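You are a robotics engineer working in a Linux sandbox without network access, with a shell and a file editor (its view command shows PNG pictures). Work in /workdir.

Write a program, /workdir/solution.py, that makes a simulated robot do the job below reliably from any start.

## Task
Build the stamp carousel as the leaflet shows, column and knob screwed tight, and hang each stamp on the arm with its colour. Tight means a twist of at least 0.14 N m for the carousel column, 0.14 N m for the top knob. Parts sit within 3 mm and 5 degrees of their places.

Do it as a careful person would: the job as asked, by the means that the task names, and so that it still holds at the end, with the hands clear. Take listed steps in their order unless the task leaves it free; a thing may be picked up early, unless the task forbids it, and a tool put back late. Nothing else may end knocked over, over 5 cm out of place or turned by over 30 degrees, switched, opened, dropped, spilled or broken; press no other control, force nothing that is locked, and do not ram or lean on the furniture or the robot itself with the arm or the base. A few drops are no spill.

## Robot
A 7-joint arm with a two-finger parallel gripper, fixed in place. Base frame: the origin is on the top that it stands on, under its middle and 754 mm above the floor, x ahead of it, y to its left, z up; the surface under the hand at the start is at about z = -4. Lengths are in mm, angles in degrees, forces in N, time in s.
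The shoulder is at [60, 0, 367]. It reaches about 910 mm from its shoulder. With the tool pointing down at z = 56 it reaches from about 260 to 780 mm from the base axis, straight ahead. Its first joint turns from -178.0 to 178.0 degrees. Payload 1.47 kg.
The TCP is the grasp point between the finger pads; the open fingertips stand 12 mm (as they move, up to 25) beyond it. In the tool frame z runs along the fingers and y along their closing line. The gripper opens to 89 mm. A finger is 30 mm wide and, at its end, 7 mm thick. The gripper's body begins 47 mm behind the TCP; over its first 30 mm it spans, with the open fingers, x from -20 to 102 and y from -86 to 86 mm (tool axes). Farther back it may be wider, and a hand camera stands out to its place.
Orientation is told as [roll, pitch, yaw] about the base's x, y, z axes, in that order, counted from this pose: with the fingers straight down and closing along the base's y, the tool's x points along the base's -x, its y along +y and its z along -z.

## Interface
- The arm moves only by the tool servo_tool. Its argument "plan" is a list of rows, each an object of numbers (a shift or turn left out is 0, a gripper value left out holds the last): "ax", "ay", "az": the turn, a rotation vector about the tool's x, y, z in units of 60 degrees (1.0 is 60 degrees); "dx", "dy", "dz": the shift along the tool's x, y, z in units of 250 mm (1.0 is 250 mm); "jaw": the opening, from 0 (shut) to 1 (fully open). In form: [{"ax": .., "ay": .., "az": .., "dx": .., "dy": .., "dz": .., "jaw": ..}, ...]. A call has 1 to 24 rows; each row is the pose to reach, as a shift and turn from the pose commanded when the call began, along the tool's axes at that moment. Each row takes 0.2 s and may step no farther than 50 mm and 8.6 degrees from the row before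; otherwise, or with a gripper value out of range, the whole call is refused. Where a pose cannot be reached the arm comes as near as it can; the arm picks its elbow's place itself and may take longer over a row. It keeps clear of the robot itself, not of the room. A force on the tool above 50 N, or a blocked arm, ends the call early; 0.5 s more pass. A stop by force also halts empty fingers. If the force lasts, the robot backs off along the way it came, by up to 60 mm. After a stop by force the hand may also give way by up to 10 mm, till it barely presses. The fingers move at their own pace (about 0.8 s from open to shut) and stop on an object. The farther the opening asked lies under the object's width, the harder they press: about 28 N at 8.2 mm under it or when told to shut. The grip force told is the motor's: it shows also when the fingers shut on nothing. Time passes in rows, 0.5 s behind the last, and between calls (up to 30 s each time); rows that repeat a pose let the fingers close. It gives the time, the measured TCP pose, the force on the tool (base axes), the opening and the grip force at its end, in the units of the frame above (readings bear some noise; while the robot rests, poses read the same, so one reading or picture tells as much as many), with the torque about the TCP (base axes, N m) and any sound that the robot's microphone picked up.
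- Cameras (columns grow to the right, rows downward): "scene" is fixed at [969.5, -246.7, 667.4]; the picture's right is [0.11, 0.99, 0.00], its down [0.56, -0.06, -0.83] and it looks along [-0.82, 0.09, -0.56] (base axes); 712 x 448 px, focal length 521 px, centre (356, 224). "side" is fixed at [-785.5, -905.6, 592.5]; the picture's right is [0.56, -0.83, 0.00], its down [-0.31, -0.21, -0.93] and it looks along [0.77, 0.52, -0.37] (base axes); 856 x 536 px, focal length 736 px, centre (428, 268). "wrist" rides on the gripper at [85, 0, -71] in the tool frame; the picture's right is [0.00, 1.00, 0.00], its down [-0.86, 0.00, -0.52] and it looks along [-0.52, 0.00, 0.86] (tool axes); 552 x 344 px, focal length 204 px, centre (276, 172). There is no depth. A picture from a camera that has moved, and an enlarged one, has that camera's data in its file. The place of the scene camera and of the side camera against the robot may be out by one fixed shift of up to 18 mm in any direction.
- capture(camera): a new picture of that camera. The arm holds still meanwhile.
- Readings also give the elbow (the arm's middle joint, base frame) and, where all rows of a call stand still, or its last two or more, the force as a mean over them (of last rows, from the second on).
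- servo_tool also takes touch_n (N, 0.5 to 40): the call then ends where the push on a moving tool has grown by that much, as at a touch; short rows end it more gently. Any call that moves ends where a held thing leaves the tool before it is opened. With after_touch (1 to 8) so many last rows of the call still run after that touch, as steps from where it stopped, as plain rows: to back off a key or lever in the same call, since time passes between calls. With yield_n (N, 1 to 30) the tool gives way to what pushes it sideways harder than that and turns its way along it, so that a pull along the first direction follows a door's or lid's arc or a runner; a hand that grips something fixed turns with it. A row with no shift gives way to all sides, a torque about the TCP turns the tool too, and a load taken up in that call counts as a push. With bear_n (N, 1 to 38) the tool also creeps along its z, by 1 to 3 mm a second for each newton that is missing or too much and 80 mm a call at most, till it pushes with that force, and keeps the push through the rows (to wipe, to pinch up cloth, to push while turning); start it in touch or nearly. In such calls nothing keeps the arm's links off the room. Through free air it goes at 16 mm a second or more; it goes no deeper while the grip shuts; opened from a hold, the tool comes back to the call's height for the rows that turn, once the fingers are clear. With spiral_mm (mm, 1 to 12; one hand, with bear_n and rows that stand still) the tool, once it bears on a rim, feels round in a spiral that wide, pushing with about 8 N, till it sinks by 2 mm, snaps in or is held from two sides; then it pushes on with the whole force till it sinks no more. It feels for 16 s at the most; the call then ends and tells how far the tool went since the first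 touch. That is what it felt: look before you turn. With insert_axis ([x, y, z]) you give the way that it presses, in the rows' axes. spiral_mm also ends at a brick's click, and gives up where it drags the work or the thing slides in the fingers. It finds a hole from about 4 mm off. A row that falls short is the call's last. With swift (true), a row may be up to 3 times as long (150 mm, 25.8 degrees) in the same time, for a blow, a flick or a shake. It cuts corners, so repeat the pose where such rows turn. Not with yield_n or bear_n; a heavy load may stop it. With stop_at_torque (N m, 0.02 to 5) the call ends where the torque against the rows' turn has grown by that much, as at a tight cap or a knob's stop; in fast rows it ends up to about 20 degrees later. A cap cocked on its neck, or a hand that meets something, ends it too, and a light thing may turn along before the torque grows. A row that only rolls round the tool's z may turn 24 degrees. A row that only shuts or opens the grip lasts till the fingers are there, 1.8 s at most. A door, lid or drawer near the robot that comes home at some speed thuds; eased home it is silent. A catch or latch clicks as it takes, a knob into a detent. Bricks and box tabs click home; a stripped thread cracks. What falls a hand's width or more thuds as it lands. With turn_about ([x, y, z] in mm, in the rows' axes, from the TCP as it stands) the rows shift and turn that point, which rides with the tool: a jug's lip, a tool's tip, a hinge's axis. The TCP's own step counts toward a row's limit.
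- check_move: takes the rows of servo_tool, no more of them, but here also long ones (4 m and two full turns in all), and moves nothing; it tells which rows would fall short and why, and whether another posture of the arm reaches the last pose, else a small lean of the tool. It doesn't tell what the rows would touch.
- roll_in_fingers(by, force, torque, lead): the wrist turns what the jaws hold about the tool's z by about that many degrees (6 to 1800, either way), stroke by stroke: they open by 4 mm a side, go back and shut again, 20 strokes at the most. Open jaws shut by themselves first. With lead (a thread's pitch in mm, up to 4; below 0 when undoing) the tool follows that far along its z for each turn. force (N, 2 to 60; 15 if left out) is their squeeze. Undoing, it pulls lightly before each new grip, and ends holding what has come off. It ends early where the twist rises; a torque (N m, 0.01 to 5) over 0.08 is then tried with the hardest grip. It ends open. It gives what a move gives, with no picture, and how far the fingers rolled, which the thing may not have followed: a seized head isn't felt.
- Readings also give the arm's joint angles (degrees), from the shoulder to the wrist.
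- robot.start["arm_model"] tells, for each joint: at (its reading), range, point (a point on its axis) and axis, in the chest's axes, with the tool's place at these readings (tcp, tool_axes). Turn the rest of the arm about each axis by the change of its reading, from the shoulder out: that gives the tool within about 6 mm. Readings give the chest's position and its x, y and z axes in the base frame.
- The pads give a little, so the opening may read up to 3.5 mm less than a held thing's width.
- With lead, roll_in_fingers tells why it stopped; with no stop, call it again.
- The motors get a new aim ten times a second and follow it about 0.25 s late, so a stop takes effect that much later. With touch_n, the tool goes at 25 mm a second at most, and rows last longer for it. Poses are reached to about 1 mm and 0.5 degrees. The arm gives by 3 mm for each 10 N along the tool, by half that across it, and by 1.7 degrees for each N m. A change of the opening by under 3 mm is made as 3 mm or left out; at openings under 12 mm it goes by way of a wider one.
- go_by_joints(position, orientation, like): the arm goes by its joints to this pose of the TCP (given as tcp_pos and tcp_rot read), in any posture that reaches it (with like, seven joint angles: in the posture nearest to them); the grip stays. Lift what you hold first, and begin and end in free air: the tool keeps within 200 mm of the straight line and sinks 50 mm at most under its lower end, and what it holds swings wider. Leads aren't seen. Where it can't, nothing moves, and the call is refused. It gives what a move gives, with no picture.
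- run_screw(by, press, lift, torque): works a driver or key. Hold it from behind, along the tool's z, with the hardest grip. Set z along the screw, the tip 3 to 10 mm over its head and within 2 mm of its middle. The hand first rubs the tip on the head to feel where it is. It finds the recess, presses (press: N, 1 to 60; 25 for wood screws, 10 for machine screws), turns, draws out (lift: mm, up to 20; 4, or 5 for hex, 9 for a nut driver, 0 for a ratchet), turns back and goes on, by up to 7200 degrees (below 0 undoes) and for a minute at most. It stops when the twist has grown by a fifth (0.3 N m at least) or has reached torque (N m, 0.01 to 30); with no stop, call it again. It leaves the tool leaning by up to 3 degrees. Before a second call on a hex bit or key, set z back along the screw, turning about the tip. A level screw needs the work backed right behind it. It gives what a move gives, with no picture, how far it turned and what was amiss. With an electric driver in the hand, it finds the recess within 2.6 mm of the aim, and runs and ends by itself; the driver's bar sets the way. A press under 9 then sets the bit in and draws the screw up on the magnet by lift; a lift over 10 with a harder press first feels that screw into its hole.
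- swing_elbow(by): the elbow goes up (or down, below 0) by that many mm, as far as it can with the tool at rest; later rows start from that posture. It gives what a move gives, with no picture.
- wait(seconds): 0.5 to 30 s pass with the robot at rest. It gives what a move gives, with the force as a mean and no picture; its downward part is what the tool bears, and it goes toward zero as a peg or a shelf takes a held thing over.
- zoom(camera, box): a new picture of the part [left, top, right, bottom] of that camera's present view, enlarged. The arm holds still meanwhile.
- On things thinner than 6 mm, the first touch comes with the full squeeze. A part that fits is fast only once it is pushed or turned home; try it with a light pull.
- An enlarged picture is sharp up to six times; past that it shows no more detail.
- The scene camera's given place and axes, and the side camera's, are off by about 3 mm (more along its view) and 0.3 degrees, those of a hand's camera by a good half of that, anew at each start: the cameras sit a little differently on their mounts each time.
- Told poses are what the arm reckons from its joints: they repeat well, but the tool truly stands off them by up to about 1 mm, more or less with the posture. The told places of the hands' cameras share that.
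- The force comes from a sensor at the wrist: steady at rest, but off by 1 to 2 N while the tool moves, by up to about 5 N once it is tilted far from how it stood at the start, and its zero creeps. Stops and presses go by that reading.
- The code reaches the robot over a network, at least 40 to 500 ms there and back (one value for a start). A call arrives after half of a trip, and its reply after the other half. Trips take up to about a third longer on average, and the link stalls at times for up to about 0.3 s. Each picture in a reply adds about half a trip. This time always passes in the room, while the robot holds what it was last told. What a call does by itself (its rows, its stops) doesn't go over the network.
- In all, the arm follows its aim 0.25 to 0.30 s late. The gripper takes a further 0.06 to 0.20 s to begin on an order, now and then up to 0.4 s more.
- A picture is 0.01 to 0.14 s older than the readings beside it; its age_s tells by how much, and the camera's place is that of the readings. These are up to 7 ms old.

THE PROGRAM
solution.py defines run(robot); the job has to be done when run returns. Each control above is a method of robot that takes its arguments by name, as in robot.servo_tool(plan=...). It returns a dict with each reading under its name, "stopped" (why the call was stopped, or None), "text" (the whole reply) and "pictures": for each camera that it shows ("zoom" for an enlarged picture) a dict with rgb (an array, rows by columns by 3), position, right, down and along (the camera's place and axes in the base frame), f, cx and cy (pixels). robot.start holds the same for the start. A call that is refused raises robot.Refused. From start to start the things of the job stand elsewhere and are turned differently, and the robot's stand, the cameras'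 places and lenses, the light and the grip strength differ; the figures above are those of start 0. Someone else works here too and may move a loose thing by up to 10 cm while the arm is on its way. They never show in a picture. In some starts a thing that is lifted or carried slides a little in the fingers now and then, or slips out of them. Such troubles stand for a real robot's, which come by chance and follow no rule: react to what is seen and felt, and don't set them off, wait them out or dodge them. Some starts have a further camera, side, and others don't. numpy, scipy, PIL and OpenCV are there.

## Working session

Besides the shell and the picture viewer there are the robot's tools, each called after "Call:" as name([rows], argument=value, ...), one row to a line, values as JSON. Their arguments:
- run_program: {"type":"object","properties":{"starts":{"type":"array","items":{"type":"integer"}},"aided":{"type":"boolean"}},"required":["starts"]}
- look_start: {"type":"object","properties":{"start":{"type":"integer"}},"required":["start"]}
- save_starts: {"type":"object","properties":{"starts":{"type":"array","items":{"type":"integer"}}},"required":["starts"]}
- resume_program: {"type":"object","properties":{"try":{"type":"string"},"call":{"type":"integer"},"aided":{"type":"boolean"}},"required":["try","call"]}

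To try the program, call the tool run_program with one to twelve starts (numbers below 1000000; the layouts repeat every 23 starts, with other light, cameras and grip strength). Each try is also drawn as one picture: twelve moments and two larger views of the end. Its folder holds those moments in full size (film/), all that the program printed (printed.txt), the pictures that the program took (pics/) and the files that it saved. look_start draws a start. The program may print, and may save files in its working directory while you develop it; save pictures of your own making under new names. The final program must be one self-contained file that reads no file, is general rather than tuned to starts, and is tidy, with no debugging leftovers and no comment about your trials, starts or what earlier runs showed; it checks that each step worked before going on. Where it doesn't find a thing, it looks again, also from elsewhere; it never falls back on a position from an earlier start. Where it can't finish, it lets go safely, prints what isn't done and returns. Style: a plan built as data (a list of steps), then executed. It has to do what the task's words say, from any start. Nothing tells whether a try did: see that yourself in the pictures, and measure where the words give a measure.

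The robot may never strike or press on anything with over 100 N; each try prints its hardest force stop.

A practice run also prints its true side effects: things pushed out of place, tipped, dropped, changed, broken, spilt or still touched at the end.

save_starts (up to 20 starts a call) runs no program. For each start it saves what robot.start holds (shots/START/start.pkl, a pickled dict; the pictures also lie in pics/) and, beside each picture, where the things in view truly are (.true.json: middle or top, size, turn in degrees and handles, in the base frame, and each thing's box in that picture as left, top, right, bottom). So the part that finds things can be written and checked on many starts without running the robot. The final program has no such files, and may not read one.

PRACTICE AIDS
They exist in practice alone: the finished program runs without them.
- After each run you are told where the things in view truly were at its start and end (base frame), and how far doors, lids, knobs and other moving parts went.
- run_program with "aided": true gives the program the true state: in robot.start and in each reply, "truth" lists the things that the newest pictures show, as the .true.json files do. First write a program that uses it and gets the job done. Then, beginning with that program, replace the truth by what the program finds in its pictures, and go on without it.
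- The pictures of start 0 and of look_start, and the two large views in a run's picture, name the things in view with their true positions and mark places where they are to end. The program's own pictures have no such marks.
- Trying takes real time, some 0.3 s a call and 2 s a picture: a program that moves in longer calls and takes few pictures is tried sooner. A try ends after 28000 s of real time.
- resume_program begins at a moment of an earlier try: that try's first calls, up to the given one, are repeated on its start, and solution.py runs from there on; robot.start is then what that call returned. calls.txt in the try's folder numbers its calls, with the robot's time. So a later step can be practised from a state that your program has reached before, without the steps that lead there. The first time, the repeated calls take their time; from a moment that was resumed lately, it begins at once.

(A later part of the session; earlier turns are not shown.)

```bash
cd /workdir && cat src/40_view.py src/50_scene.py
```

```text
# ---------------------------------------------------------------- pictures

# Colours as logarithms of their red, green and blue against those of the desk.
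COLOURS = {"red": (0.0, -0.92, -0.9), "blue": (-0.95, -0.52, 0.06), "green": (-0.92, -0.25, -0.72),
           "yellow": (0.24, 0.08, -1.01), "orange": (0.27, -0.29, -0.9), "purple": (-0.35, -0.63, 0.0),
           "teal": (-1.09, -0.24, -0.15), "white": (0.26, 0.32, 0.34)}


def darker(tones):
    return -tones.max(-1) / 3


def more_vivid(tones):
    return np.ptp(tones, axis=-1) / 2


def warmer(tones):
    return (tones[..., 0] - tones[..., 2]) / 2


def camera_pose(picture):
    axes = np.c_[picture["right"], picture["down"], picture["along"]]
    return pose_at(picture["position"], turn_of(axes))


def sample(image, pixels):
    """The image's values at the pixels; zero outside of it."""
    form = pixels.shape[:-1] + image.shape[2:]
    if not pixels.size:
        return np.zeros(form)
    return cv2.remap(image, pixels.reshape(len(pixels), -1, 2).astype(np.float32), None, cv2.INTER_LINEAR).reshape(form)


def colour_distance(seen, name):
    """How far a colour lies from a named one, whatever its brightness."""
    seen, named = seen - np.mean(seen), COLOURS[name] - np.mean(COLOURS[name])
    return norm(seen / max(norm(seen), 0.35) - named / max(norm(named), 0.35))


@dataclass
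class Sighting:
    """Where a shape fits a picture, the share of its outline that shows, and the edges found."""

    pose: np.ndarray
    quality: float = 0
    points: np.ndarray = None
    pixels: np.ndarray = None
    normals: np.ndarray = None
    tool: np.ndarray = None

    def misses(self, view, pose):
        """How far from the edges, in pixels, the outline runs with the shape at that pose."""
        return np.sum((view.pixels(carry(pose, self.points)) - self.pixels) * self.normals, -1)


class View:
    """One picture of the hand camera."""

    def __init__(self, picture, tool, mount, hand):
        self.tool, self.camera = tool, tool @ mount
        self.focal, self.centre = picture["f"], np.array([picture["cx"], picture["cy"]]) - 0.5
        self.image = picture["rgb"].astype(np.float32)
        self.free = np.zeros(self.image.shape[:2], np.float32)
        self.free[3:-3, 3:-3] = 1
        for box in hand:
            corners = self.pixels(carry(self.tool, grid(*box.T)))
            cv2.fillConvexPoly(self.free, cv2.convexHull(corners.round().astype(np.int32)), 0)

    @property
    def eye(self):
        return self.camera[:3, 3]

    def pixels(self, points):
        local = carry(inv(self.camera), points)
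        return self.centre + self.focal * local[..., :2] / np.maximum(local[..., 2:], 1)

    def scale(self, point):
        """Pixels to a millimetre at that point."""
        return self.focal / max(carry(inv(self.camera), point)[2], 1)

    def shows(self, points, others=()):
        """Which points are in the picture and not behind the hand, the robot's plate or the other parts."""
        seen = sample(self.free, self.pixels(points)) > 0.99
        walls = np.sort((PLATE[:, None] - points) / (self.eye - points + 1e-9), axis=0)
        seen &= np.maximum(walls[0].max(1), 0) > walls[1].min(1)
        for part in others:
            local = inv(part.pose)
            seen &= ~part.shape.hides(carry(local, points), carry(local, self.eye), margin=1)
        return seen

    def slopes(self, blur):
        """The picture's gradient, as products xx, xy and yy summed over the colours."""
        smooth = cv2.GaussianBlur(self.image, (0, 0), blur)
        x, y = cv2.Sobel(smooth, -1, 1, 0, scale=blur / 8), cv2.Sobel(smooth, -1, 0, 1, scale=blur / 8)
        return np.dstack([np.mean(product, 2) * self.free for product in (x * x, x * y, y * y)])

    def edges(self, shape, pose, others, pitch):
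        """The visible outline: points in the shape's frame, their pixels, and normals in the picture."""
        points, directions = shape.outline(carry(inv(pose), self.eye), pitch)
        seen = self.shows(carry(pose, points), others)
        pixels = self.pixels(carry(pose, points[seen]))
        along = unit(self.pixels(carry(pose, (points + 0.1 * directions)[seen])) - pixels)
        return points[seen], pixels, along[:, ::-1] * (1, -1), seen.mean()

    @staticmethod
    def across(slopes, normals):
        """Squared gradient along the normals, and how much it looks like an edge there (-1 to 1)."""
        x, y = normals.T
        square = np.sum(slopes * np.c_[x * x, 2 * x * y, y * y][:, None], 2)
        total = slopes[..., 0] + slopes[..., 2]
        return np.maximum(square, 0), (2 * square - total) / (total + 12)

    def match(self, shape, poses, shifts, others=(), pitch=1):
        """The one of the poses, moved by one of the shifts, whose outline shows best."""
        blur = 0.8 * max(1, pitch * self.scale(carry(poses[0], shape.middle)))
        slopes, best, best_score = self.slopes(blur), poses[len(poses) // 2], 0
        for pose in poses:
            points, _, normals, share = self.edges(shape, pose, others, 4)
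            if share > 0.3:
                pixels = self.pixels(carry(pose, points)[:, None] + shifts)
                scores = self.across(sample(slopes, pixels), normals)[1].mean(0) * share ** 0.25
                if scores.max() > best_score:
                    best, best_score = shifted(pose, shifts[scores.argmax()]), scores.max()
        return best

    def fit(self, shape, pose, play, others=(), frame=None):
        """Draws the outline onto the picture's edges.

        play tells how far the shape is apt to be off, along and about the axes of the frame.
        """
        frame = pose_at(carry(pose, shape.middle)) if frame is None else frame
        scale, slopes = self.scale(carry(pose, shape.middle)), self.slopes(1)
        tolerance = np.hypot(0.5, 0.25 * scale)

        def moved(steps):
            return frame @ pose_at((steps * play)[..., :3], (steps * play)[..., 3:]) @ inv(frame) @ pose

        step = np.zeros(6)
        for reach in (2.5, 1.8, 1.2, 0.8, 0.8):
            points, pixels, normals, share = self.edges(shape, moved(step), others, 2)
            if share < 0.2:
                return Sighting(pose)
            offsets = span(reach * scale + 1.5, 0.5)
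            square, likeness = self.across(sample(slopes, pixels[:, None] + offsets[:, None] * normals[:, None]), normals)
            low, mid, high = np.sqrt(square[:, :-2]), np.sqrt(square[:, 1:-1]), np.sqrt(square[:, 2:])
            merit = (mid >= low) * (mid > high) * (likeness[:, 1:-1] > 0.2) * mid ** 0.5
            pick = np.arange(len(points)), np.argmax(merit * np.exp(-(offsets[1:-1] / offsets[-1]) ** 2), 1)
            found = merit[pick] > 0
            peak = offsets[1:-1][pick[1]] + 0.25 * (high - low)[pick] / np.maximum(2 * mid - low - high, 1e-6)[pick]
            sighting = Sighting(pose, 0, points[found], (pixels + peak[:, None] * normals)[found], normals[found])
            for _ in range(4):
                misses = sighting.misses(self, moved(step + np.r_[np.zeros((1, 6)), np.eye(6)] / 100)) / tolerance
                jacobian, weights = (misses[1:] - misses[0]) * 100, 0.25 / (1 + (0.8 * misses[0] / reach) ** 2)
                step -= np.linalg.solve(jacobian * weights @ jacobian.T + np.eye(6), jacobian @ (weights * misses[0]) + step)
        sighting.pose, sighting.tool = moved(step), self.tool
        sighting.quality = np.sum(abs(sighting.misses(self, sighting.pose)) < 2 * tolerance) / len(points)
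        return sighting

    def locate(self, shape, pose, play, others=(), frame=None):
        """Seeks the shape within three times its play of the pose, and fits it there."""
        frame = pose_at(carry(pose, shape.middle)) if frame is None else frame
        reach = 3 * play * (play >= 2) * (1, 1, 1, 1, 1, bool(shape.seat))
        shifts = grid(span(reach[0], 1), span(reach[1], 1), span(reach[2], 3 if reach[1] else 1)) @ frame[:3, :3].T
        turns = grid(*(span(angle, min(3, 150 / shape.height)) for angle in reach[3:]))
        rough = self.match(shape, frame @ pose_at(turn=turns) @ inv(frame) @ pose, shifts, others)
        near, far = (self.fit(shape, start, play, others, frame) for start in (pose, rough))
        return far if far.quality > near.quality + 0.05 else near

    @cached_property
    def tones(self):
        return np.log(self.image + 12)

    def tones_at(self, points, others=()):
        return sample(self.tones, self.pixels(points))[self.shows(points, others)]

    @cached_property
    def desk_tone(self):
        tones = self.tones[self.free > 0]
        return np.median(tones[tones.min(1) >= np.quantile(tones.min(1), 0.6)], 0)

    def spots(self, sign, level):
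        """Places on the desk where the picture has a patch of that kind, the plainest first."""
        pitch = sign.outer / 6.4
        across = span(560, pitch)
        places = np.dstack(np.broadcast_arrays(self.eye[0] + across[:, None], self.eye[1] + across, level + sign.height))
        plan = sample(self.tones, np.clip(self.pixels(places), 0, np.array(self.free.shape[::-1]) - 1))
        plan = cv2.GaussianBlur(plan, (0, 0), 0.5)
        inner, outer = (np.array([np.roll(plan, step[:2].round().astype(int), (0, 1))
                                  for step in circle(radius / pitch, 0, np.arange(0, 360, 30))])
                        for radius in (sign.inner, sign.outer))
        light = outer.mean(-1) > self.desk_tone.mean() - 1.1
        score = np.quantile(sign.contrast(inner - outer) * light, 1 - sign.share, axis=0)
        peaks = (score == cv2.dilate(score, np.ones((7, 7)))) & (score > 0.06)
        spots = places[peaks][np.argsort(-score[peaks])]
        return spots[self.shows(spots)]


class Camera:
    """Takes the hand camera's pictures."""

    def __init__(self, arm):
        self.arm, self.first = arm, arm.reading["pictures"]["wrist"]
        self.told_mount = self.mount = inv(arm.pose) @ camera_pose(self.first)

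    def preview(self):
        """The geometry of the picture that would be taken now."""
        return View(self.first, self.arm.pose, self.mount, finger_boxes(self.arm.gap))

    def view(self, points=None, masked=True):
        """A new picture, enlarged round the points if they are given."""
        if points is None:
            picture = self.arm.robot.capture(camera="wrist")["pictures"]["wrist"]
        else:
            size, pixels = np.array(self.first["rgb"].shape[1::-1]), self.preview().pixels(points.reshape(-1, 3))
            low, high = np.clip([pixels.min(0) - 8, pixels.max(0) + 8], 0, size)
            half = size * max(np.max((high - low) / size), 1 / 6) / 2
            middle = np.clip((low + high) / 2, half, size - half)
            box = np.r_[middle - half, middle + half].round().astype(int).tolist()
            picture = self.arm.robot.zoom(camera="wrist", box=box)["pictures"]["zoom"]
        hand = finger_boxes(self.arm.gap) if masked else ()
        return View(picture, camera_pose(picture) @ inv(self.told_mount), self.mount, hand)

    def calibrate(self):
        """Finds how the camera sits on its mount from the fully open fingers; tells whether they showed."""
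        view = self.view(carry(self.arm.pose, grid((-18, 20), (-56, 56), (-24, 16))), masked=False)
        sighting = view.locate(OpenFingers(), view.tool, np.array([3, 3, 3, 0.1, 0.1, 0.1]), frame=view.camera)
        if sighting.quality > 0.65:
            self.mount = inv(sighting.pose) @ view.camera
        return sighting.quality > 0.65


# ---------------------------------------------------------------- finding the parts

# How far a part is apt to be off along and about x, y and z.
STANDING = np.array([3, 3, 0.5, 0.25, 0.25, 3])
UPRIGHT = np.array([3, 3, 4, 0.25, 0.25, 3])
ANY_WAY = np.array([3, 3, 2, 4, 4, 4])
ON_COLUMN = np.array([2, 2, 0.5, 1.5, 1.5, 15])
IN_FINGERS = np.array([3, 0.4, 4, 0.5, 6, 1.5])

FOUND, SURE, STILL_THERE = 0.66, 0.78, 0.5  # shares of an outline that have to show


@dataclass(frozen=True)
class Sign:
    """A kind of patch in a wide picture, and the shapes that may stand within reach of it."""

    contrast: object  # of an inner against an outer circle
    height: float
    inner: float
    outer: float
    share: float      # of the way round that has the contrast
    reach: float
    shapes: tuple
    floor: float = 0


SIGNS = (Sign(darker, 10, 45, 96, 0.8, 30, (FOOT,)),
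         Sign(more_vivid, 35, 8, 24, 0.8, 32, (LARGE_STAMP, SMALL_STAMP)),
         Sign(darker, 14, 8, 26, 0.7, 11, (LARGE_WHEEL, SMALL_WHEEL)),
         Sign(warmer, 12, 17, 56, 0.65, 135, (COLUMN,), BOARD_SIZE[2]),
         Sign(warmer, 12, 17, 56, 0.65, 110, (SPACER,), BOARD_SIZE[2]),
         Sign(darker, 13, 10, 21, 0.9, 14, (KNOB,)))


class Scene:
    """What is known of the parts' places, and the looking that keeps it true."""

    def __init__(self, camera):
        self.camera = camera
        self.parts = {name: Part(name, shape) for name, shape in SHAPES.items()}
        self.foot = self.parts["foot"]
        self.yaws = {}  # of the wheels on the column
        self.board = np.zeros((0, 3))

    @property
    def level(self):
        """The height of the desk."""
        return -4.0 if self.foot.pose is None else self.foot.pose[2, 3]

    def known(self, but=None):
        return [part for part in self.parts.values() if part.quality and part is not but]

    def place_of(self, name):
        """Where a part belongs on the carousel as it stands."""
        if name in STACK:
            return raised(self.foot.pose, STACK[name]) @ spin(self.yaws.get(name, 0))
        wheel, angle = FORKS[name]
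        return self.place_of(wheel) @ spin(angle) @ pose_at((SHAPES[wheel].seat, 0, ARM_THICKNESS - STAMP_HANGS_AT))

    def move_carousel(self, position):
        rise, self.foot.pose = position[2] - self.level, pose_at(position)
        for part in self.known(self.foot):
            part.pose = self.place_of(part.name) if part.mounted else raised(part.pose, rise)

    def note_board(self):
        """The spacer's peg is in the middle of the board, and the column's lies along it."""
        spacer, column = self.parts["spacer"].middle, self.parts["column"].middle
        length, width, height = BOARD_SIZE
        board = pose_at((*spacer[:2], self.level), bearing(column - spacer) * UP)
        self.board = carry(board, np.r_[grid(span(length / 2, 7.5), span(width / 2, 7.5), [height]),
                                        grid(span(60, 60), [0], height + np.linspace(0, PEG_HEIGHT, 3))])

    def in_view(self, part):
        return self.camera.preview().edges(part.shape, part.pose, self.known(part), 4)[3] > 0.65

    def sight(self, part, play, frame=None):
        """Looks at a part where it is thought to be."""
        view, others = self.camera.view(part.cloud[:, None] + sideways(8, 8)), self.known(part)
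        sighting = view.locate(part.shape, part.pose, play, others, frame)
        if part.shape.seat:
            sighting.pose = sighting.pose @ spin(self.colour_turn(view, part.name, sighting.pose, others) or 0)
        return sighting

    def measure(self, part):
        """Takes over where a loose part is, or marks it as missing; tells which."""
        sighting = self.sight(part, UPRIGHT if tilt_of(part.pose) < 5 else ANY_WAY)
        if sighting.quality < STILL_THERE:
            part.quality = 0
            return False
        part.pose = sighting.pose
        return True

    def measure_carousel(self, by):
        """Takes over where the carousel stands from a look at one of its parts; tells whether it showed."""
        sighting = self.sight(by, ON_COLUMN if by.shape.seat else STANDING)
        if sighting.quality < STILL_THERE:
            return False
        if by.shape.seat:
            self.yaws[by.name] = yaw_of(sighting.pose)
        axis = carry(sighting.pose, (0, 0, 0 if by.shape.seat else by.shape.height))
        self.move_carousel((*axis[:2], self.level))
        return True

    def review(self, point, but=None):
        """Checks the loose parts round a point and seeks those that are gone; tells whether all were there."""
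        near = [part for part in self.known(but) if not part.mounted and norm((part.middle - point)[:2]) < 230]
        gone = [part for part in near if self.in_view(part) and self.sight(part, UPRIGHT if tilt_of(part.pose) < 5 else ANY_WAY).quality < STILL_THERE]
        for part in gone:
            part.quality = 0
        if gone:
            self.glance()
        return not gone

    @staticmethod
    def colour_turn(view, name, pose, others):
        """The turn that puts a wheel's x axis on its first colour; None if its strips don't tell."""
        shape, colours = SHAPES[name], ARM_COLOURS[name]
        strip, others = grid(np.linspace(16, shape.seat - 16, 6), (-2, 0, 2), [4.5]), [Part(name, shape, pose), *others]
        tones = [view.tones_at(carry(pose @ spin(90 * k), strip), others) for k in range(4)]
        seen = {k: np.median(tone, 0) - view.desk_tone for k, tone in enumerate(tones) if len(tone) > 5}
        misfits = np.array([sum(colour_distance(tone, colours[(k - first) % 4]) for k, tone in seen.items())
                            for first in range(4)])
        return 90 * misfits.argmin() if np.diff(np.sort(misfits))[0] > 1 else None

    @staticmethod
    def stamp_name(view, shape, pose, others):
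        head = shape.cloud[shape.cloud[:, 2] > 51] * (0.8, 0.8, 1)
        tones = view.tones_at(carry(pose, head), others) - view.desk_tone
        if len(tones) < len(head) / 2:
            return None
        tone = np.median(tones[more_vivid(tones) >= np.median(more_vivid(tones))], 0)
        return min((name for name in FORKS if SHAPES[name] is shape),
                   key=lambda name: colour_distance(tone, name.split()[0]))

    def glance(self, thorough=False):
        """Looks for the missing parts where they were last seen and at the patches of one wide picture."""
        wide = self.camera.view()
        for sign in SIGNS:
            parts = [part for part in self.parts.values() if part.shape in sign.shapes and not part.quality]
            spots = [part.middle for part in parts if part.pose is not None and self.in_view(part)]
            looks = 8 if thorough else 4
            for spot in [*spots, *wide.spots(sign, self.level)] if parts else ():
                taken = any(norm(wide.pixels(part.cloud) - wide.pixels(spot), axis=1).min() < 7 * wide.scale(spot)
                            for part in self.known())
                if not taken and norm((spot - wide.eye)[:2]) < (560 if thorough else 450):
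                    looks -= not self.examine(sign, np.r_[spot[:2], self.level + sign.floor], thorough)
                if not looks or all(part.quality for part in parts):
                    break

    def examine(self, sign, spot, thorough):
        """Tries the sign's shapes on an enlarged picture of the spot; tells whether one was there."""
        width = sign.reach + max(shape.radius for shape in sign.shapes) + 20 * thorough
        view = self.camera.view(spot + grid((-width, width), (-width, width), (0, sign.shapes[0].height)))
        pitch, others = 1 + sign.reach // 100, self.known()
        shifts = sideways(sign.reach, pitch)
        for part in others:
            shifts = shifts[norm((spot + shifts - part.middle)[:, :2], axis=1) > 21]
        trials = [(shape, (0,)) for shape in sign.shapes]
        trials += [(shape, shape.tilts) for shape in sign.shapes if shape.tilts and (thorough or shape is KNOB)]
        best, best_shape = Sighting(None, FOUND), None
        for shape, tilts in trials if len(shifts) else ():
            if best.quality > SURE and any(tilts):
                break
            rough = view.match(shape, shifted(shape.stances(tilts), spot), shifts, others, pitch)
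            sighting = view.fit(shape, rough, ANY_WAY if any(tilts) else UPRIGHT, others)
            if sighting.quality > best.quality and view.edges(shape, sighting.pose, others, 4)[3] > 0.7:
                best, best_shape = sighting, shape
                if shape is not FOOT:
                    ray = carry(best.pose, shape.middle) - view.eye
                    best.pose = shifted(best.pose, ray * (rough - best.pose)[2, 3] / ray[2])
        return best_shape is not None and self.enter(view, best_shape, best, others)

    def enter(self, view, shape, sighting, others):
        name, turn = next(name for name in SHAPES if SHAPES[name] is shape), 0
        if name in FORKS:
            name = self.stamp_name(view, shape, sighting.pose, others)
        elif shape.seat:
            turn = self.colour_turn(view, name, sighting.pose, others)
        part = self.parts.get(name)
        if part is None or turn is None or part.mounted or part.quality > sighting.quality:
            return False
        if part is self.foot:
            self.move_carousel(sighting.pose[:3, 3])
        else:
            part.pose = sighting.pose @ spin(turn)
        part.quality = sighting.quality
        return True
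```

```bash
cd /workdir && cat src/60_planner.py
```

```text
# ---------------------------------------------------------------- choosing grips and routes

CRUISE = 315.0        # over the desk: the lowest point of hand and load on the way from place to place
RISES = (255, 110)    # the same where they leave the vertical over a place
LEANS = (0, 10, -10, 20, -20, 30, -30, 35, -35, 40, -40, 45, -45, -50, -55)
SWIVELS = (0, 30, -30, 60, -60)
OPENING = 14.0        # how much wider than a part the fingers open
FIRST_TURN = 100.0    # that starts a thread
STROKE = 175.0        # of the wrist between two grips on a thread


def holds_for(shape, lean):
    """Poses of the tool in the frame of the part that it grips, from all round."""
    headings = np.arange(0, 360, 90 if shape.seat else 15)
    shift = shape.grip_shift * np.clip(lean / 35, -1, 1)
    return pose_at(shape.grip_height * UP) @ hand_axes(headings, lean) @ pose_at((-shift, 0, -fingertip(shape.width)))


def way_in(name):
    """The poses by which a part comes to its place, in the frame of that place."""
    if name in FORKS:
        outside = 21 + SHAPES[name].radius
        return pose_at([(outside, 0, 14), (0, 0, 14), (0, 0, 1)])
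    if name in THREAD_LENGTH:
        turns = spin(np.linspace(0, -FIRST_TURN, 4)[[0, 0, 1, 2, 3]])
        return shifted(turns, np.outer(THREAD_LENGTH[name] + np.array([12, 0, 0, 0, 0]), UP))
    return pose_at([(0, 0, COLUMN_TOP - STACK[name] + 10), (0, 0, 0)])


def way_down(grips):
    """The tool's poses by which open fingers come down to these grips."""
    closing = grips[..., :3, 1]
    return np.stack([shifted(grips, 60 * unit(UP - closing * closing[..., 2:])), grips], -3)


@dataclass
class Route:
    """The tool's poses from high over a place down to the work and up again."""

    cost: float = np.inf
    hold: np.ndarray = None
    poses: np.ndarray = None
    joints: np.ndarray = None  # at the first pose


def cheapest(routes):
    return min(routes, key=lambda route: route.cost)


class Planner:
    def __init__(self, start, scene):
        self.chain, self.scene = Chain(start), scene
        self.axis = self.chain.shoulder * (1, 1, 0)
        self.bounds = None
        plate = grid(np.linspace(*PLATE[:, 0], 20), np.linspace(*PLATE[:, 1], 24), PLATE[1:, 2])
        trunk = self.axis + circle(70, np.arange(110, 440, 20)[:, None], np.arange(0, 360, 15)).reshape(-1, 3)
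        self.body = np.r_[plate, trunk]

    def note_bounds(self):
        """The room is known to be free over the ground that the parts and the robot stand on."""
        ground = np.concatenate([self.body, *(part.cloud for part in self.scene.known())])
        self.bounds = ConvexHull(ground[:, :2]).equations

    def lookout(self, azimuth, radius=420, height=440, lean=-20, turn=0):
        """A high pose to look from."""
        pose = shifted(hand_axes(azimuth + turn, lean), self.axis + circle(radius, height, azimuth))
        return self.postures(pose[None, None])[0]

    def lookouts(self, parts):
        """Where to look for the parts from, and whether to look thoroughly there."""
        for part in parts:
            if part.pose is not None and not part.quality:
                way = part.middle - self.axis
                for aside in (0, 20, -20):
                    yield self.lookout(bearing(way) + aside, np.clip(norm(way[:2]) - 60, 360, 540)), bool(aside)
        for azimuth in range(-105, 71, 35):
            yield self.lookout(azimuth), False
        for azimuth in range(122, -130, -35):
            yield self.lookout(azimuth), True

    def postures(self, paths):
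        """For each path the arm's least awkward way to follow it."""
        goals, swivels = np.repeat(paths, len(SWIVELS), 0), np.tile(SWIVELS, len(paths))
        first, worst = self.chain.solve(goals[:, 0], swivels)
        joints = first.copy()
        for k in range(1, goals.shape[1]):
            left = np.isfinite(worst)
            if left.any():
                joints[left], cost = self.chain.solve(goals[left, k], swivels[left], joints[left])
                worst[left] = np.maximum(worst[left], cost)
        picks = worst.reshape(len(paths), -1).argmin(1) + np.arange(len(paths)) * len(SWIVELS)
        return [Route(worst[k], None, goals[k], first[k]) for k in picks]

    def obstacles(self, part, ahead=()):
        """Points on what is in a part's way: the carousel, with the names in ahead on it, and all else."""
        carousel, rest = [np.zeros((0, 3))], [self.body]
        for other in self.scene.known(part):
            cloud = carry(self.scene.place_of(other.name), other.shape.cloud) if other.name in ahead else other.cloud
            (carousel if other.mounted or other.name in ahead else rest).append(cloud)
        return np.concatenate(carousel), np.concatenate(rest)

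    @staticmethod
    def clearance(poses, boxes, points, limit=20):
        """For each row of poses how near the boxes that ride on them come to the points."""
        nearest = np.full(len(poses), float(limit))
        low, high = boxes[:, 0].min(0) - limit, boxes[:, 1].max(0) + limit
        for k, row in enumerate(poses):
            swept = carry(row, grid(*np.c_[low, high])).reshape(-1, 3)
            local = carry(inv(row), points[np.all((points > swept.min(0)) & (points < swept.max(0)), 1)])
            local = local[np.all((local > low) & (local < high), -1)][:, None]
            nearest[k] = norm(local - np.clip(local, boxes[:, 0], boxes[:, 1]), axis=-1).min(initial=limit)
        return nearest

    def crowding(self, part, holds, paths, obstacles):
        """Grows as the hand and its load come near things or reach out over unknown ground."""
        steps = np.linspace(0, 1, 7)[1:, None, None]
        tools = (paths[:, :-1, None] + steps * np.diff(paths, axis=1)[:, :, None]).reshape(len(paths), -1, 4, 4)
        loads, shape, (carousel, rest) = tools @ inv(holds)[:, None], part.shape, obstacles
        boxes = np.r_[hand_boxes(shape.width + OPENING), finger_boxes(shape.width)[::4]]
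        corners = carry(tools, np.concatenate([grid(*box.T) for box in boxes]))
        heights = corners[..., 2] - self.scene.level
        hand = self.clearance(tools, boxes, np.r_[carousel, rest, self.scene.board])
        load = np.minimum(self.clearance(loads, shape.boxes, rest),
                          self.clearance(np.r_["1", loads[:, :6], loads[:, -6:]], shape.boxes, carousel))
        beyond = np.max(corners[..., :2] @ self.bounds[:, :2].T + self.bounds[:, 2], -1) - 15 - 0.15 * heights
        cost = 8 * (1 - hand / 20) ** 4 + 12 * (1 - load / 20) ** 6 + np.max(beyond * (heights < 290), (1, 2)) / 15
        return np.where((hand > 1.5) & (heights.min((1, 2)) > 1.5), cost, np.inf)

    def routes(self, part, holds, works, ahead=()):
        """A route for each hold, given the tool's poses at the work."""
        obstacles, routes = self.obstacles(part, ahead), [Route() for _ in holds]
        floor = self.scene.level + np.maximum(holds[:, 2, 3], 30)
        for toll, rise in enumerate(RISES):
            above = works[:, [0, -1]].copy()
            above[..., 2, 3] = np.maximum(above[..., 2, 3] + 20, (floor + rise)[:, None])
            outward = (carry(above, (0, 0, -200)) - self.axis) * (1, 1, 0)
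            top = shifted(above, unit(outward) * np.clip(norm(outward, axis=-1, keepdims=True), 380, 530) - outward)
            top[..., 2, 3] = (floor + CRUISE)[:, None]
            paths = np.concatenate([top[:, :1], above[:, :1], works, above[:, 1:], top[:, 1:]], 1)
            left = np.flatnonzero([route.cost > 4 for route in routes])
            costs = self.crowding(part, holds[left], paths[left], obstacles) + 1.5 * toll if len(left) else np.zeros(0)
            left, costs = left[np.isfinite(costs)], costs[np.isfinite(costs)]
            for k, cost, route in zip(left, costs, self.postures(paths[left]) if len(left) else ()):
                routes[k] = cheapest([routes[k], Route(route.cost + cost, holds[k], route.poses, route.joints)])
        return routes

    def to_grip(self, part, holds, ahead=()):
        return self.routes(part, holds, way_down(part.pose @ holds), ahead)

    def to_place(self, part, holds, ahead=()):
        return self.routes(part, holds, self.scene.place_of(part.name) @ way_in(part.name) @ holds[:, None], ahead)

    def over_leans(self, part, routes_for):
        """The best of the routes that holds of any lean have, upright ones first."""
        best = Route()
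        for lean in LEANS:
            toll = abs(lean) / 12
            if best.cost < toll + 2.5:
                break
            route = cheapest(routes_for(holds_for(part.shape, lean)))
            route.cost += toll
            best = cheapest([best, route])
        return best

    def to_fetch(self, part, ahead=()):
        """The best route to a grip with which the part also goes to its place."""
        def routes_for(holds):
            onward = np.array([route.cost for route in self.to_place(part, holds, ahead)])
            if np.isinf(onward.min()):
                return [Route()]
            routes = self.to_grip(part, holds, ahead)
            for route, cost in zip(routes, onward):
                route.cost += cost if part.shape.seat else onward.min()
            return routes
        return self.over_leans(part, routes_for)

    def to_turn(self, part):
        """The best route to turn a part on its thread; the column is taken with the palm just over its top."""
        holds = holds_for(part.shape, 0)
        if part.shape is COLUMN:
            holds[:, 2, 3] = COLUMN.height + 1.5 - PALM
        grips = raised(self.scene.place_of(part.name), THREAD_LENGTH[part.name]) @ holds
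        strokes = grips[:, None] @ spin(np.linspace(0, STROKE + 30, 8)[1:])
        return cheapest(self.routes(part, holds, np.concatenate([way_down(grips), strokes], 1)))

    def choose_yaw(self):
        """Turns the wheels' places so that wheels and stamps are easiest to bring there."""
        scene, costs = self.scene, {}

        def ahead(name):
            return ORDER[:ORDER.index(name)]

        outward = bearing(scene.foot.middle - self.axis)
        for yaw in outward + np.array([45, 25, 65, 0]):
            scene.yaws = dict.fromkeys(ARM_COLOURS, yaw)
            hangs = [self.over_leans(part, lambda holds: self.to_place(part, holds, ahead(part.name))).cost
                     for part in scene.known() if part.name in FORKS and not part.mounted]
            costs[yaw] = max(hangs, default=0)
            if costs[yaw] < 6:
                break
        best, costs = min(costs, key=costs.get), {}
        for yaw in best + np.arange(0, 360, 90):
            scene.yaws = dict.fromkeys(ARM_COLOURS, yaw)
            costs[yaw] = sum(self.to_fetch(part, ahead(part.name)).cost for part in scene.known() if part.shape.seat)
        scene.yaws = dict.fromkeys(ARM_COLOURS, min(costs, key=costs.get))
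```

```bash
cd /workdir && ls; ls runs | tail -5; grep -n "STOP\|STEP\|TROUBLE" runs/017_start6/log.txt | sed 's/  */ /g' | cut -c1-220 | head -50
```

```text
__pycache__
dev
lg
mk
pics
runs
shots
solution.py
src
start0
013_start11
014_start6
015_start6
016_start6
017_start6
1: 0 STEP survey []
96: 57 STEP start_thread ['column']
119: 86 #64 servo t 91.2 [291.9, -125.1, 205.5] F [0.4, -0.1, -2.5] Tz 0.01 gap 10.0 [1, -36, -33, 166, -25, 48, -24] {'touch_n': 3} STOP stopped in row 16: the force on the tool changed by as much as was asked; the comm
120: 87 #65 servo t 92.3 [292.1, -124.9, 205.5] F [-0.8, -0.7, 0.0] Tz 0.02 gap 10.0 [1, -36, -33, 166, -26, 48, -24] {'stop_at_torque': 0.14} STOP stopped in row 3: the torque grew by the amount asked; the commanded pos
125: 90 TROUBLE the thread of the column has not caught
126: 90 STEP start_thread ['column']
139: 104 #81 servo t 112.3 [292.6, -125.1, 205.3] F [-1.7, 0.2, 0.2] Tz 0.0 gap 10.0 [0, -35, -32, 166, -24, 48, -25] {'touch_n': 3} STOP stopped in row 15: the force on the tool changed by as much as was asked; the comm
147: 111 STEP tighten ['column']
200: 185 #140 servo t 237.1 [293.0, -125.5, 167.2] F [-0.4, 0.8, 0.4] Tz -0.04 gap 9.6 [-20, -23, -10, 169, -7, 34, 25] {'stop_at_torque': 0.07} STOP stopped in row 16: the torque grew by the amount asked; the commanded 
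208: 196 #148 servo t 253.3 [291.6, -126.3, 166.5] F [-1.3, 1.5, -0.1] Tz -0.04 gap 10.0 [-3, -25, -31, 168, -22, 36, -70] {'stop_at_torque': 0.07} STOP stopped in row 3: the torque grew by the amount asked; the commande
216: 207 #156 servo t 269.3 [291.7, -126.4, 166.0] F [-1.6, 1.0, 0.4] Tz -0.03 gap 10.0 [-3, -25, -31, 169, -22, 36, -69] {'stop_at_torque': 0.07} STOP stopped in row 3: the torque grew by the amount asked; the commanded
224: 218 #164 servo t 284.8 [291.8, -126.5, 166.4] F [-1.4, 1.0, 0.0] Tz -0.03 gap 10.0 [-3, -25, -30, 168, -22, 36, -70] {'stop_at_torque': 0.07} STOP stopped in row 3: the torque grew by the amount asked; the commanded
232: 229 #172 servo t 300.5 [291.8, -126.2, 166.0] F [-0.7, 0.6, 0.2] Tz -0.03 gap 10.0 [-3, -25, -31, 169, -22, 35, -72] {'stop_at_torque': 0.07} STOP stopped in row 3: the torque grew by the amount asked; the commanded
240: 239 #180 servo t 316.1 [291.5, -126.3, 166.0] F [-1.9, 1.0, 0.0] Tz -0.03 gap 10.0 [-3, -25, -31, 169, -22, 35, -71] {'stop_at_torque': 0.07} STOP stopped in row 3: the torque grew by the amount asked; the commanded
246: 246 TROUBLE the column does not get tight
247: 246 STEP tighten ['column']
258: 256 #196 servo t 344.9 [291.9, -125.6, 170.5] F [0.0, 0.0, 0.3] Tz -0.04 gap 10.0 [-3, -26, -30, 168, -22, 37, -70] {'stop_at_torque': 0.07} STOP stopped in row 3: the torque grew by the amount asked; the commanded 
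266: 267 #204 servo t 361.0 [292.0, -125.7, 171.0] F [-0.8, 0.0, 0.3] Tz -0.04 gap 10.0 [-3, -26, -30, 168, -22, 37, -70] {'stop_at_torque': 0.07} STOP stopped in row 3: the torque grew by the amount asked; the commanded
274: 278 #212 servo t 378.1 [291.6, -125.5, 169.5] F [-0.1, 0.9, -0.1] Tz -0.02 gap 10.0 [-8, -25, -25, 169, -18, 36, -48] {'stop_at_torque': 0.07} STOP stopped in row 7: the torque grew by the amount asked; the commande
282: 288 #220 servo t 393.5 [292.1, -126.2, 170.5] F [-0.7, 0.6, 0.2] Tz -0.04 gap 10.0 [-3, -26, -31, 168, -22, 37, -73] {'stop_at_torque': 0.07} STOP stopped in row 3: the torque grew by the amount asked; the commanded
290: 298 #228 servo t 408.6 [291.9, -125.8, 170.8] F [-0.7, 0.4, 0.3] Tz -0.03 gap 10.0 [-3, -26, -31, 168, -22, 37, -74] {'stop_at_torque': 0.07} STOP stopped in row 3: the torque grew by the amount asked; the commanded
298: 308 #236 servo t 423.4 [291.4, -125.5, 169.7] F [-1.6, 1.0, 0.0] Tz -0.04 gap 9.6 [-4, -26, -30, 169, -22, 36, -72] {'stop_at_torque': 0.07} STOP stopped in row 3: the torque grew by the amount asked; the commanded 
306: 317 #244 servo t 438.4 [291.1, -125.5, 169.8] F [-1.2, 1.2, -0.1] Tz -0.05 gap 10.0 [-4, -26, -29, 169, -21, 36, -68] {'stop_at_torque': 0.07} STOP stopped in row 4: the torque grew by the amount asked; the commande
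314: 326 #252 servo t 453.6 [291.6, -125.7, 169.8] F [-0.6, 1.5, 0.1] Tz -0.03 gap 10.0 [-1, -27, -33, 168, -24, 37, -85] {'stop_at_torque': 0.07} STOP stopped in row 2: the torque grew by the amount asked; the commanded
322: 336 #260 servo t 468.4 [291.7, -125.6, 170.0] F [-0.7, 1.0, 0.0] Tz -0.02 gap 10.0 [-2, -27, -32, 168, -24, 37, -84] {'stop_at_torque': 0.07} STOP stopped in row 2: the torque grew by the amount asked; the commanded
330: 346 #268 servo t 483.8 [291.1, -125.6, 169.2] F [-1.2, 0.9, 0.2] Tz -0.04 gap 10.0 [-4, -26, -29, 169, -21, 36, -70] {'stop_at_torque': 0.07} STOP stopped in row 3: the torque grew by the amount asked; the commanded
338: 356 #276 servo t 498.7 [291.7, -126.0, 170.1] F [-0.9, 1.4, 0.0] Tz -0.02 gap 10.0 [-1, -26, -33, 168, -24, 37, -86] {'stop_at_torque': 0.07} STOP stopped in row 2: the torque grew by the amount asked; the commanded
346: 366 #284 servo t 513.3 [291.4, -125.9, 169.8] F [-1.5, 1.7, -0.1] Tz -0.02 gap 10.0 [-1, -26, -33, 168, -24, 37, -86] {'stop_at_torque': 0.07} STOP stopped in row 2: the torque grew by the amount asked; the commande
352: 375 TROUBLE the column does not get tight
353: 375 STEP tighten ['column']
364: 384 #300 servo t 542.9 [291.8, -123.3, 171.6] F [-0.9, 1.8, -0.2] Tz -0.01 gap 10.0 [-1, -27, -33, 168, -24, 38, -84] {'stop_at_torque': 0.07} STOP stopped in row 2: the torque grew by the amount asked; the commande
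372: 394 #308 servo t 558.0 [291.8, -123.3, 171.3] F [-0.1, 1.9, 0.1] Tz 0.0 gap 10.0 [-1, -27, -33, 168, -24, 38, -84] {'stop_at_torque': 0.07} STOP stopped in row 2: the torque grew by the amount asked; the commanded p
380: 404 #316 servo t 573.2 [291.5, -123.3, 171.3] F [-0.6, 2.1, -0.1] Tz 0.0 gap 10.0 [-1, -27, -33, 168, -24, 38, -85] {'stop_at_torque': 0.07} STOP stopped in row 2: the torque grew by the amount asked; the commanded 
388: 414 #324 servo t 588.6 [291.6, -122.7, 171.5] F [-0.9, 1.5, -0.1] Tz 0.01 gap 10.0 [-1, -27, -33, 168, -24, 38, -85] {'stop_at_torque': 0.07} STOP stopped in row 2: the torque grew by the amount asked; the commanded
396: 423 #332 servo t 603.3 [291.9, -122.6, 171.3] F [-1.0, 1.5, -0.3] Tz -0.01 gap 10.0 [-1, -27, -33, 168, -24, 38, -85] {'stop_at_torque': 0.07} STOP stopped in row 2: the torque grew by the amount asked; the commande
404: 434 #340 servo t 619.4 [292.4, -123.0, 170.9] F [0.2, 0.7, 0.7] Tz 0.01 gap 9.6 [-1, -27, -32, 168, -23, 37, -84] {'stop_at_torque': 0.07} STOP stopped in row 2: the torque grew by the amount asked; the commanded po
412: 444 #348 servo t 635.6 [292.9, -123.4, 170.9] F [-0.1, 0.0, -0.1] Tz -0.02 gap 10.0 [-1, -27, -32, 168, -23, 37, -84] {'stop_at_torque': 0.07} STOP stopped in row 2: the torque grew by the amount asked; the commande
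422: 456 #358 servo t 655.1 [290.5, -125.8, 170.7] F [-2.7, -3.6, -0.1] Tz 0.02 gap 0.0 [-4, -26, -30, 169, -22, 37, -73] {'stop_at_torque': 0.07} STOP stopped in row 3: the torque grew by the amount asked; the commanded
423: 459 #359 servo t 659.1 [288.6, -125.3, 170.1] F [-4.3, -2.4, -0.5] Tz 0.03 gap 0.0 [-7, -26, -26, 169, -20, 36, -59] {'stop_at_torque': 0.21} STOP stopped in row 14: the held thing left the tool; the commanded pose 
432: 466 #368 servo t 670.3 [294.1, -122.8, 171.1] F [-0.4, 0.1, 0.0] Tz -0.02 gap 9.6 [-3, -26, -30, 169, -22, 36, -76] {'stop_at_torque': 0.07} STOP stopped in row 4: the torque grew by the amount asked; the commanded 
441: 478 TROUBLE the fingers shut to 0.0 mm, which is not the width of the column
```

```bash
cd /workdir && ./lg 017_start6 '#137 ' 22 260; grep -n "#140 " runs/017_start6/log.txt | cut -c1-500; sed -n 140,142p runs/017_start6/calls.txt | cut -c1-600
```

```text
 179 #137 servo t 228.3 [292.6,-125.7,168.6] F [-0.3,0.3,-0.1] Tz 0.0 gap 24.0 [1,-27,-35,168,-26,37,-85] 
 180 #138 servo t 229.6 [292.8,-125.8,168.5] F [0.13,0.16,0.03] Tz 0.0 gap 10.0 [1,-27,-35,168,-26,37,-85] 
 180 #139 servo t 230.8 [293.0,-125.9,168.5] F [-4.9,3.0,12.2] Tz 0.0 gap 10.0 [1,-26,-35,168,-25,37,-85] 
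 185 #140 servo t 237.1 [293.0,-125.5,167.2] F [-0.4,0.8,0.4] Tz -0.04 gap 9.6 [-20,-23,-10,169,-7,34,25] {'stop_at_torque': 0.07} STOP row 16: the torque grew by the amount asked; the commanded pose is now the measured one {'stopped in row 16': 'the torque gr
 189 #141 servo t 242.6 [292.9,-126.0,167.0] F [-0.1,-4.5,0.0] Tz 0.12 gap 10.0 [-25,-23,-4,169,-3,33,52] {'stop_at_torque': 0.26} 
 190 #142 servo t 243.7 [291.8,-125.6,167.6] F [1.8,-1.9,-6.5] Tz 0.0 gap 10.0 [-25,-23,-4,169,-3,34,52] 
 191 #143 servo t 245.9 [292.4,-126.3,167.1] F [0.17,-0.05,-0.1] Tz 0.01 gap 24.0 [-25,-23,-4,169,-3,33,52] 
 192 #144 servo t 248.2 [293.1,-125.7,170.9] F [-0.2,0.5,-0.4] Tz 0.0 gap 24.0 [0,-27,-35,168,-25,38,-86] 
 193 #145 servo t 249.2 [292.7,-126.6,168.2] F [0.1,0.4,-0.3] Tz 0.0 gap 24.0 [0,-26,-35,168,-25,37,-86] 
 194 #146 servo t 250.5 [292.2,-126.3,167.9] F [-1.09,0.5,-0.1] Tz 0.03 gap 10.0 [0,-26,-35,168,-25,37,-86] 
 195 #147 servo t 251.7 [292.2,-126.4,167.9] F [-6.6,3.3,11.8] Tz 0.02 gap 10.0 [0,-26,-35,168,-25,37,-86] 
 196 #148 servo t 253.3 [291.6,-126.3,166.5] F [-1.3,1.5,-0.1] Tz -0.04 gap 10.0 [-3,-25,-31,168,-22,36,-70] {'stop_at_torque': 0.07} STOP row 3: the torque grew by the amount asked; the commanded pose is now the measured one {'stopped in row 3': 'the torque g
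 200 #149 servo t 259.6 [290.9,-126.2,166.3] F [-4.3,-0.2,1.3] Tz 0.08 gap 10.0 [-8,-24,-25,169,-17,35,-43] {'stop_at_torque': 0.26} 
 201 #150 servo t 260.8 [290.7,-126.3,166.3] F [0.2,0.5,-11.7] Tz 0.01 gap 10.0 [-8,-24,-25,169,-17,35,-43] 
 203 #151 servo t 262.7 [291.2,-126.5,166.5] F [-0.97,1.06,-0.48] Tz 0.01 gap 24.0 [-8,-24,-25,169,-17,35,-43] 
 203 #152 servo t 264.3 [292.3,-126.4,170.7] F [-0.2,0.3,-0.1] Tz 0.01 gap 24.0 [0,-27,-34,168,-25,37,-86] 
 204 #153 servo t 265.2 [292.6,-126.8,167.7] F [-0.1,0.4,-0.1] Tz 0.01 gap 24.0 [0,-26,-35,168,-25,36,-86] 
 205 #154 servo t 266.5 [292.2,-126.6,167.5] F [-0.94,0.56,0.04] Tz 0.03 gap 10.0 [0,-26,-35,168,-25,36,-87] 
 205 #155 servo t 267.6 [292.3,-126.7,167.5] F [-6.3,3.4,12.0] Tz 0.04 gap 10.0 [0,-26,-35,168,-25,36,-87] 
 207 #156 servo t 269.3 [291.7,-126.4,166.0] F [-1.6,1.0,0.4] Tz -0.03 gap 10.0 [-3,-25,-31,169,-22,36,-69] {'stop_at_torque': 0.07} STOP row 3: the torque grew by the amount asked; the commanded pose is now the measured one {'stopped in row 3': 'the torque gr
 211 #157 servo t 275.2 [290.5,-126.2,166.1] F [-2.9,2.0,1.4] Tz 0.08 gap 10.0 [-8,-24,-24,169,-18,35,-43] {'stop_at_torque': 0.26} 
 212 #158 servo t 276.3 [290.4,-126.1,166.1] F [-0.1,0.3,-10.1] Tz 0.02 gap 10.0 [-8,-24,-24,169,-18,35,-43] 
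200: 185   #140 servo t 237.1 [293.0, -125.5, 167.2] F [-0.4, 0.8, 0.4] Tz -0.04 gap 9.6 [-20, -23, -10, 169, -7, 34, 25] {'stop_at_torque': 0.07} STOP stopped in row 16: the torque grew by the amount asked; the commanded pose is now the measured one {'stopped in row 16': 'the torque grew by the amount asked; the commanded pose is now the measured one'}
140 237.1 s servo_tool
141 242.6 s servo_tool
142 243.7 s servo_tool
```

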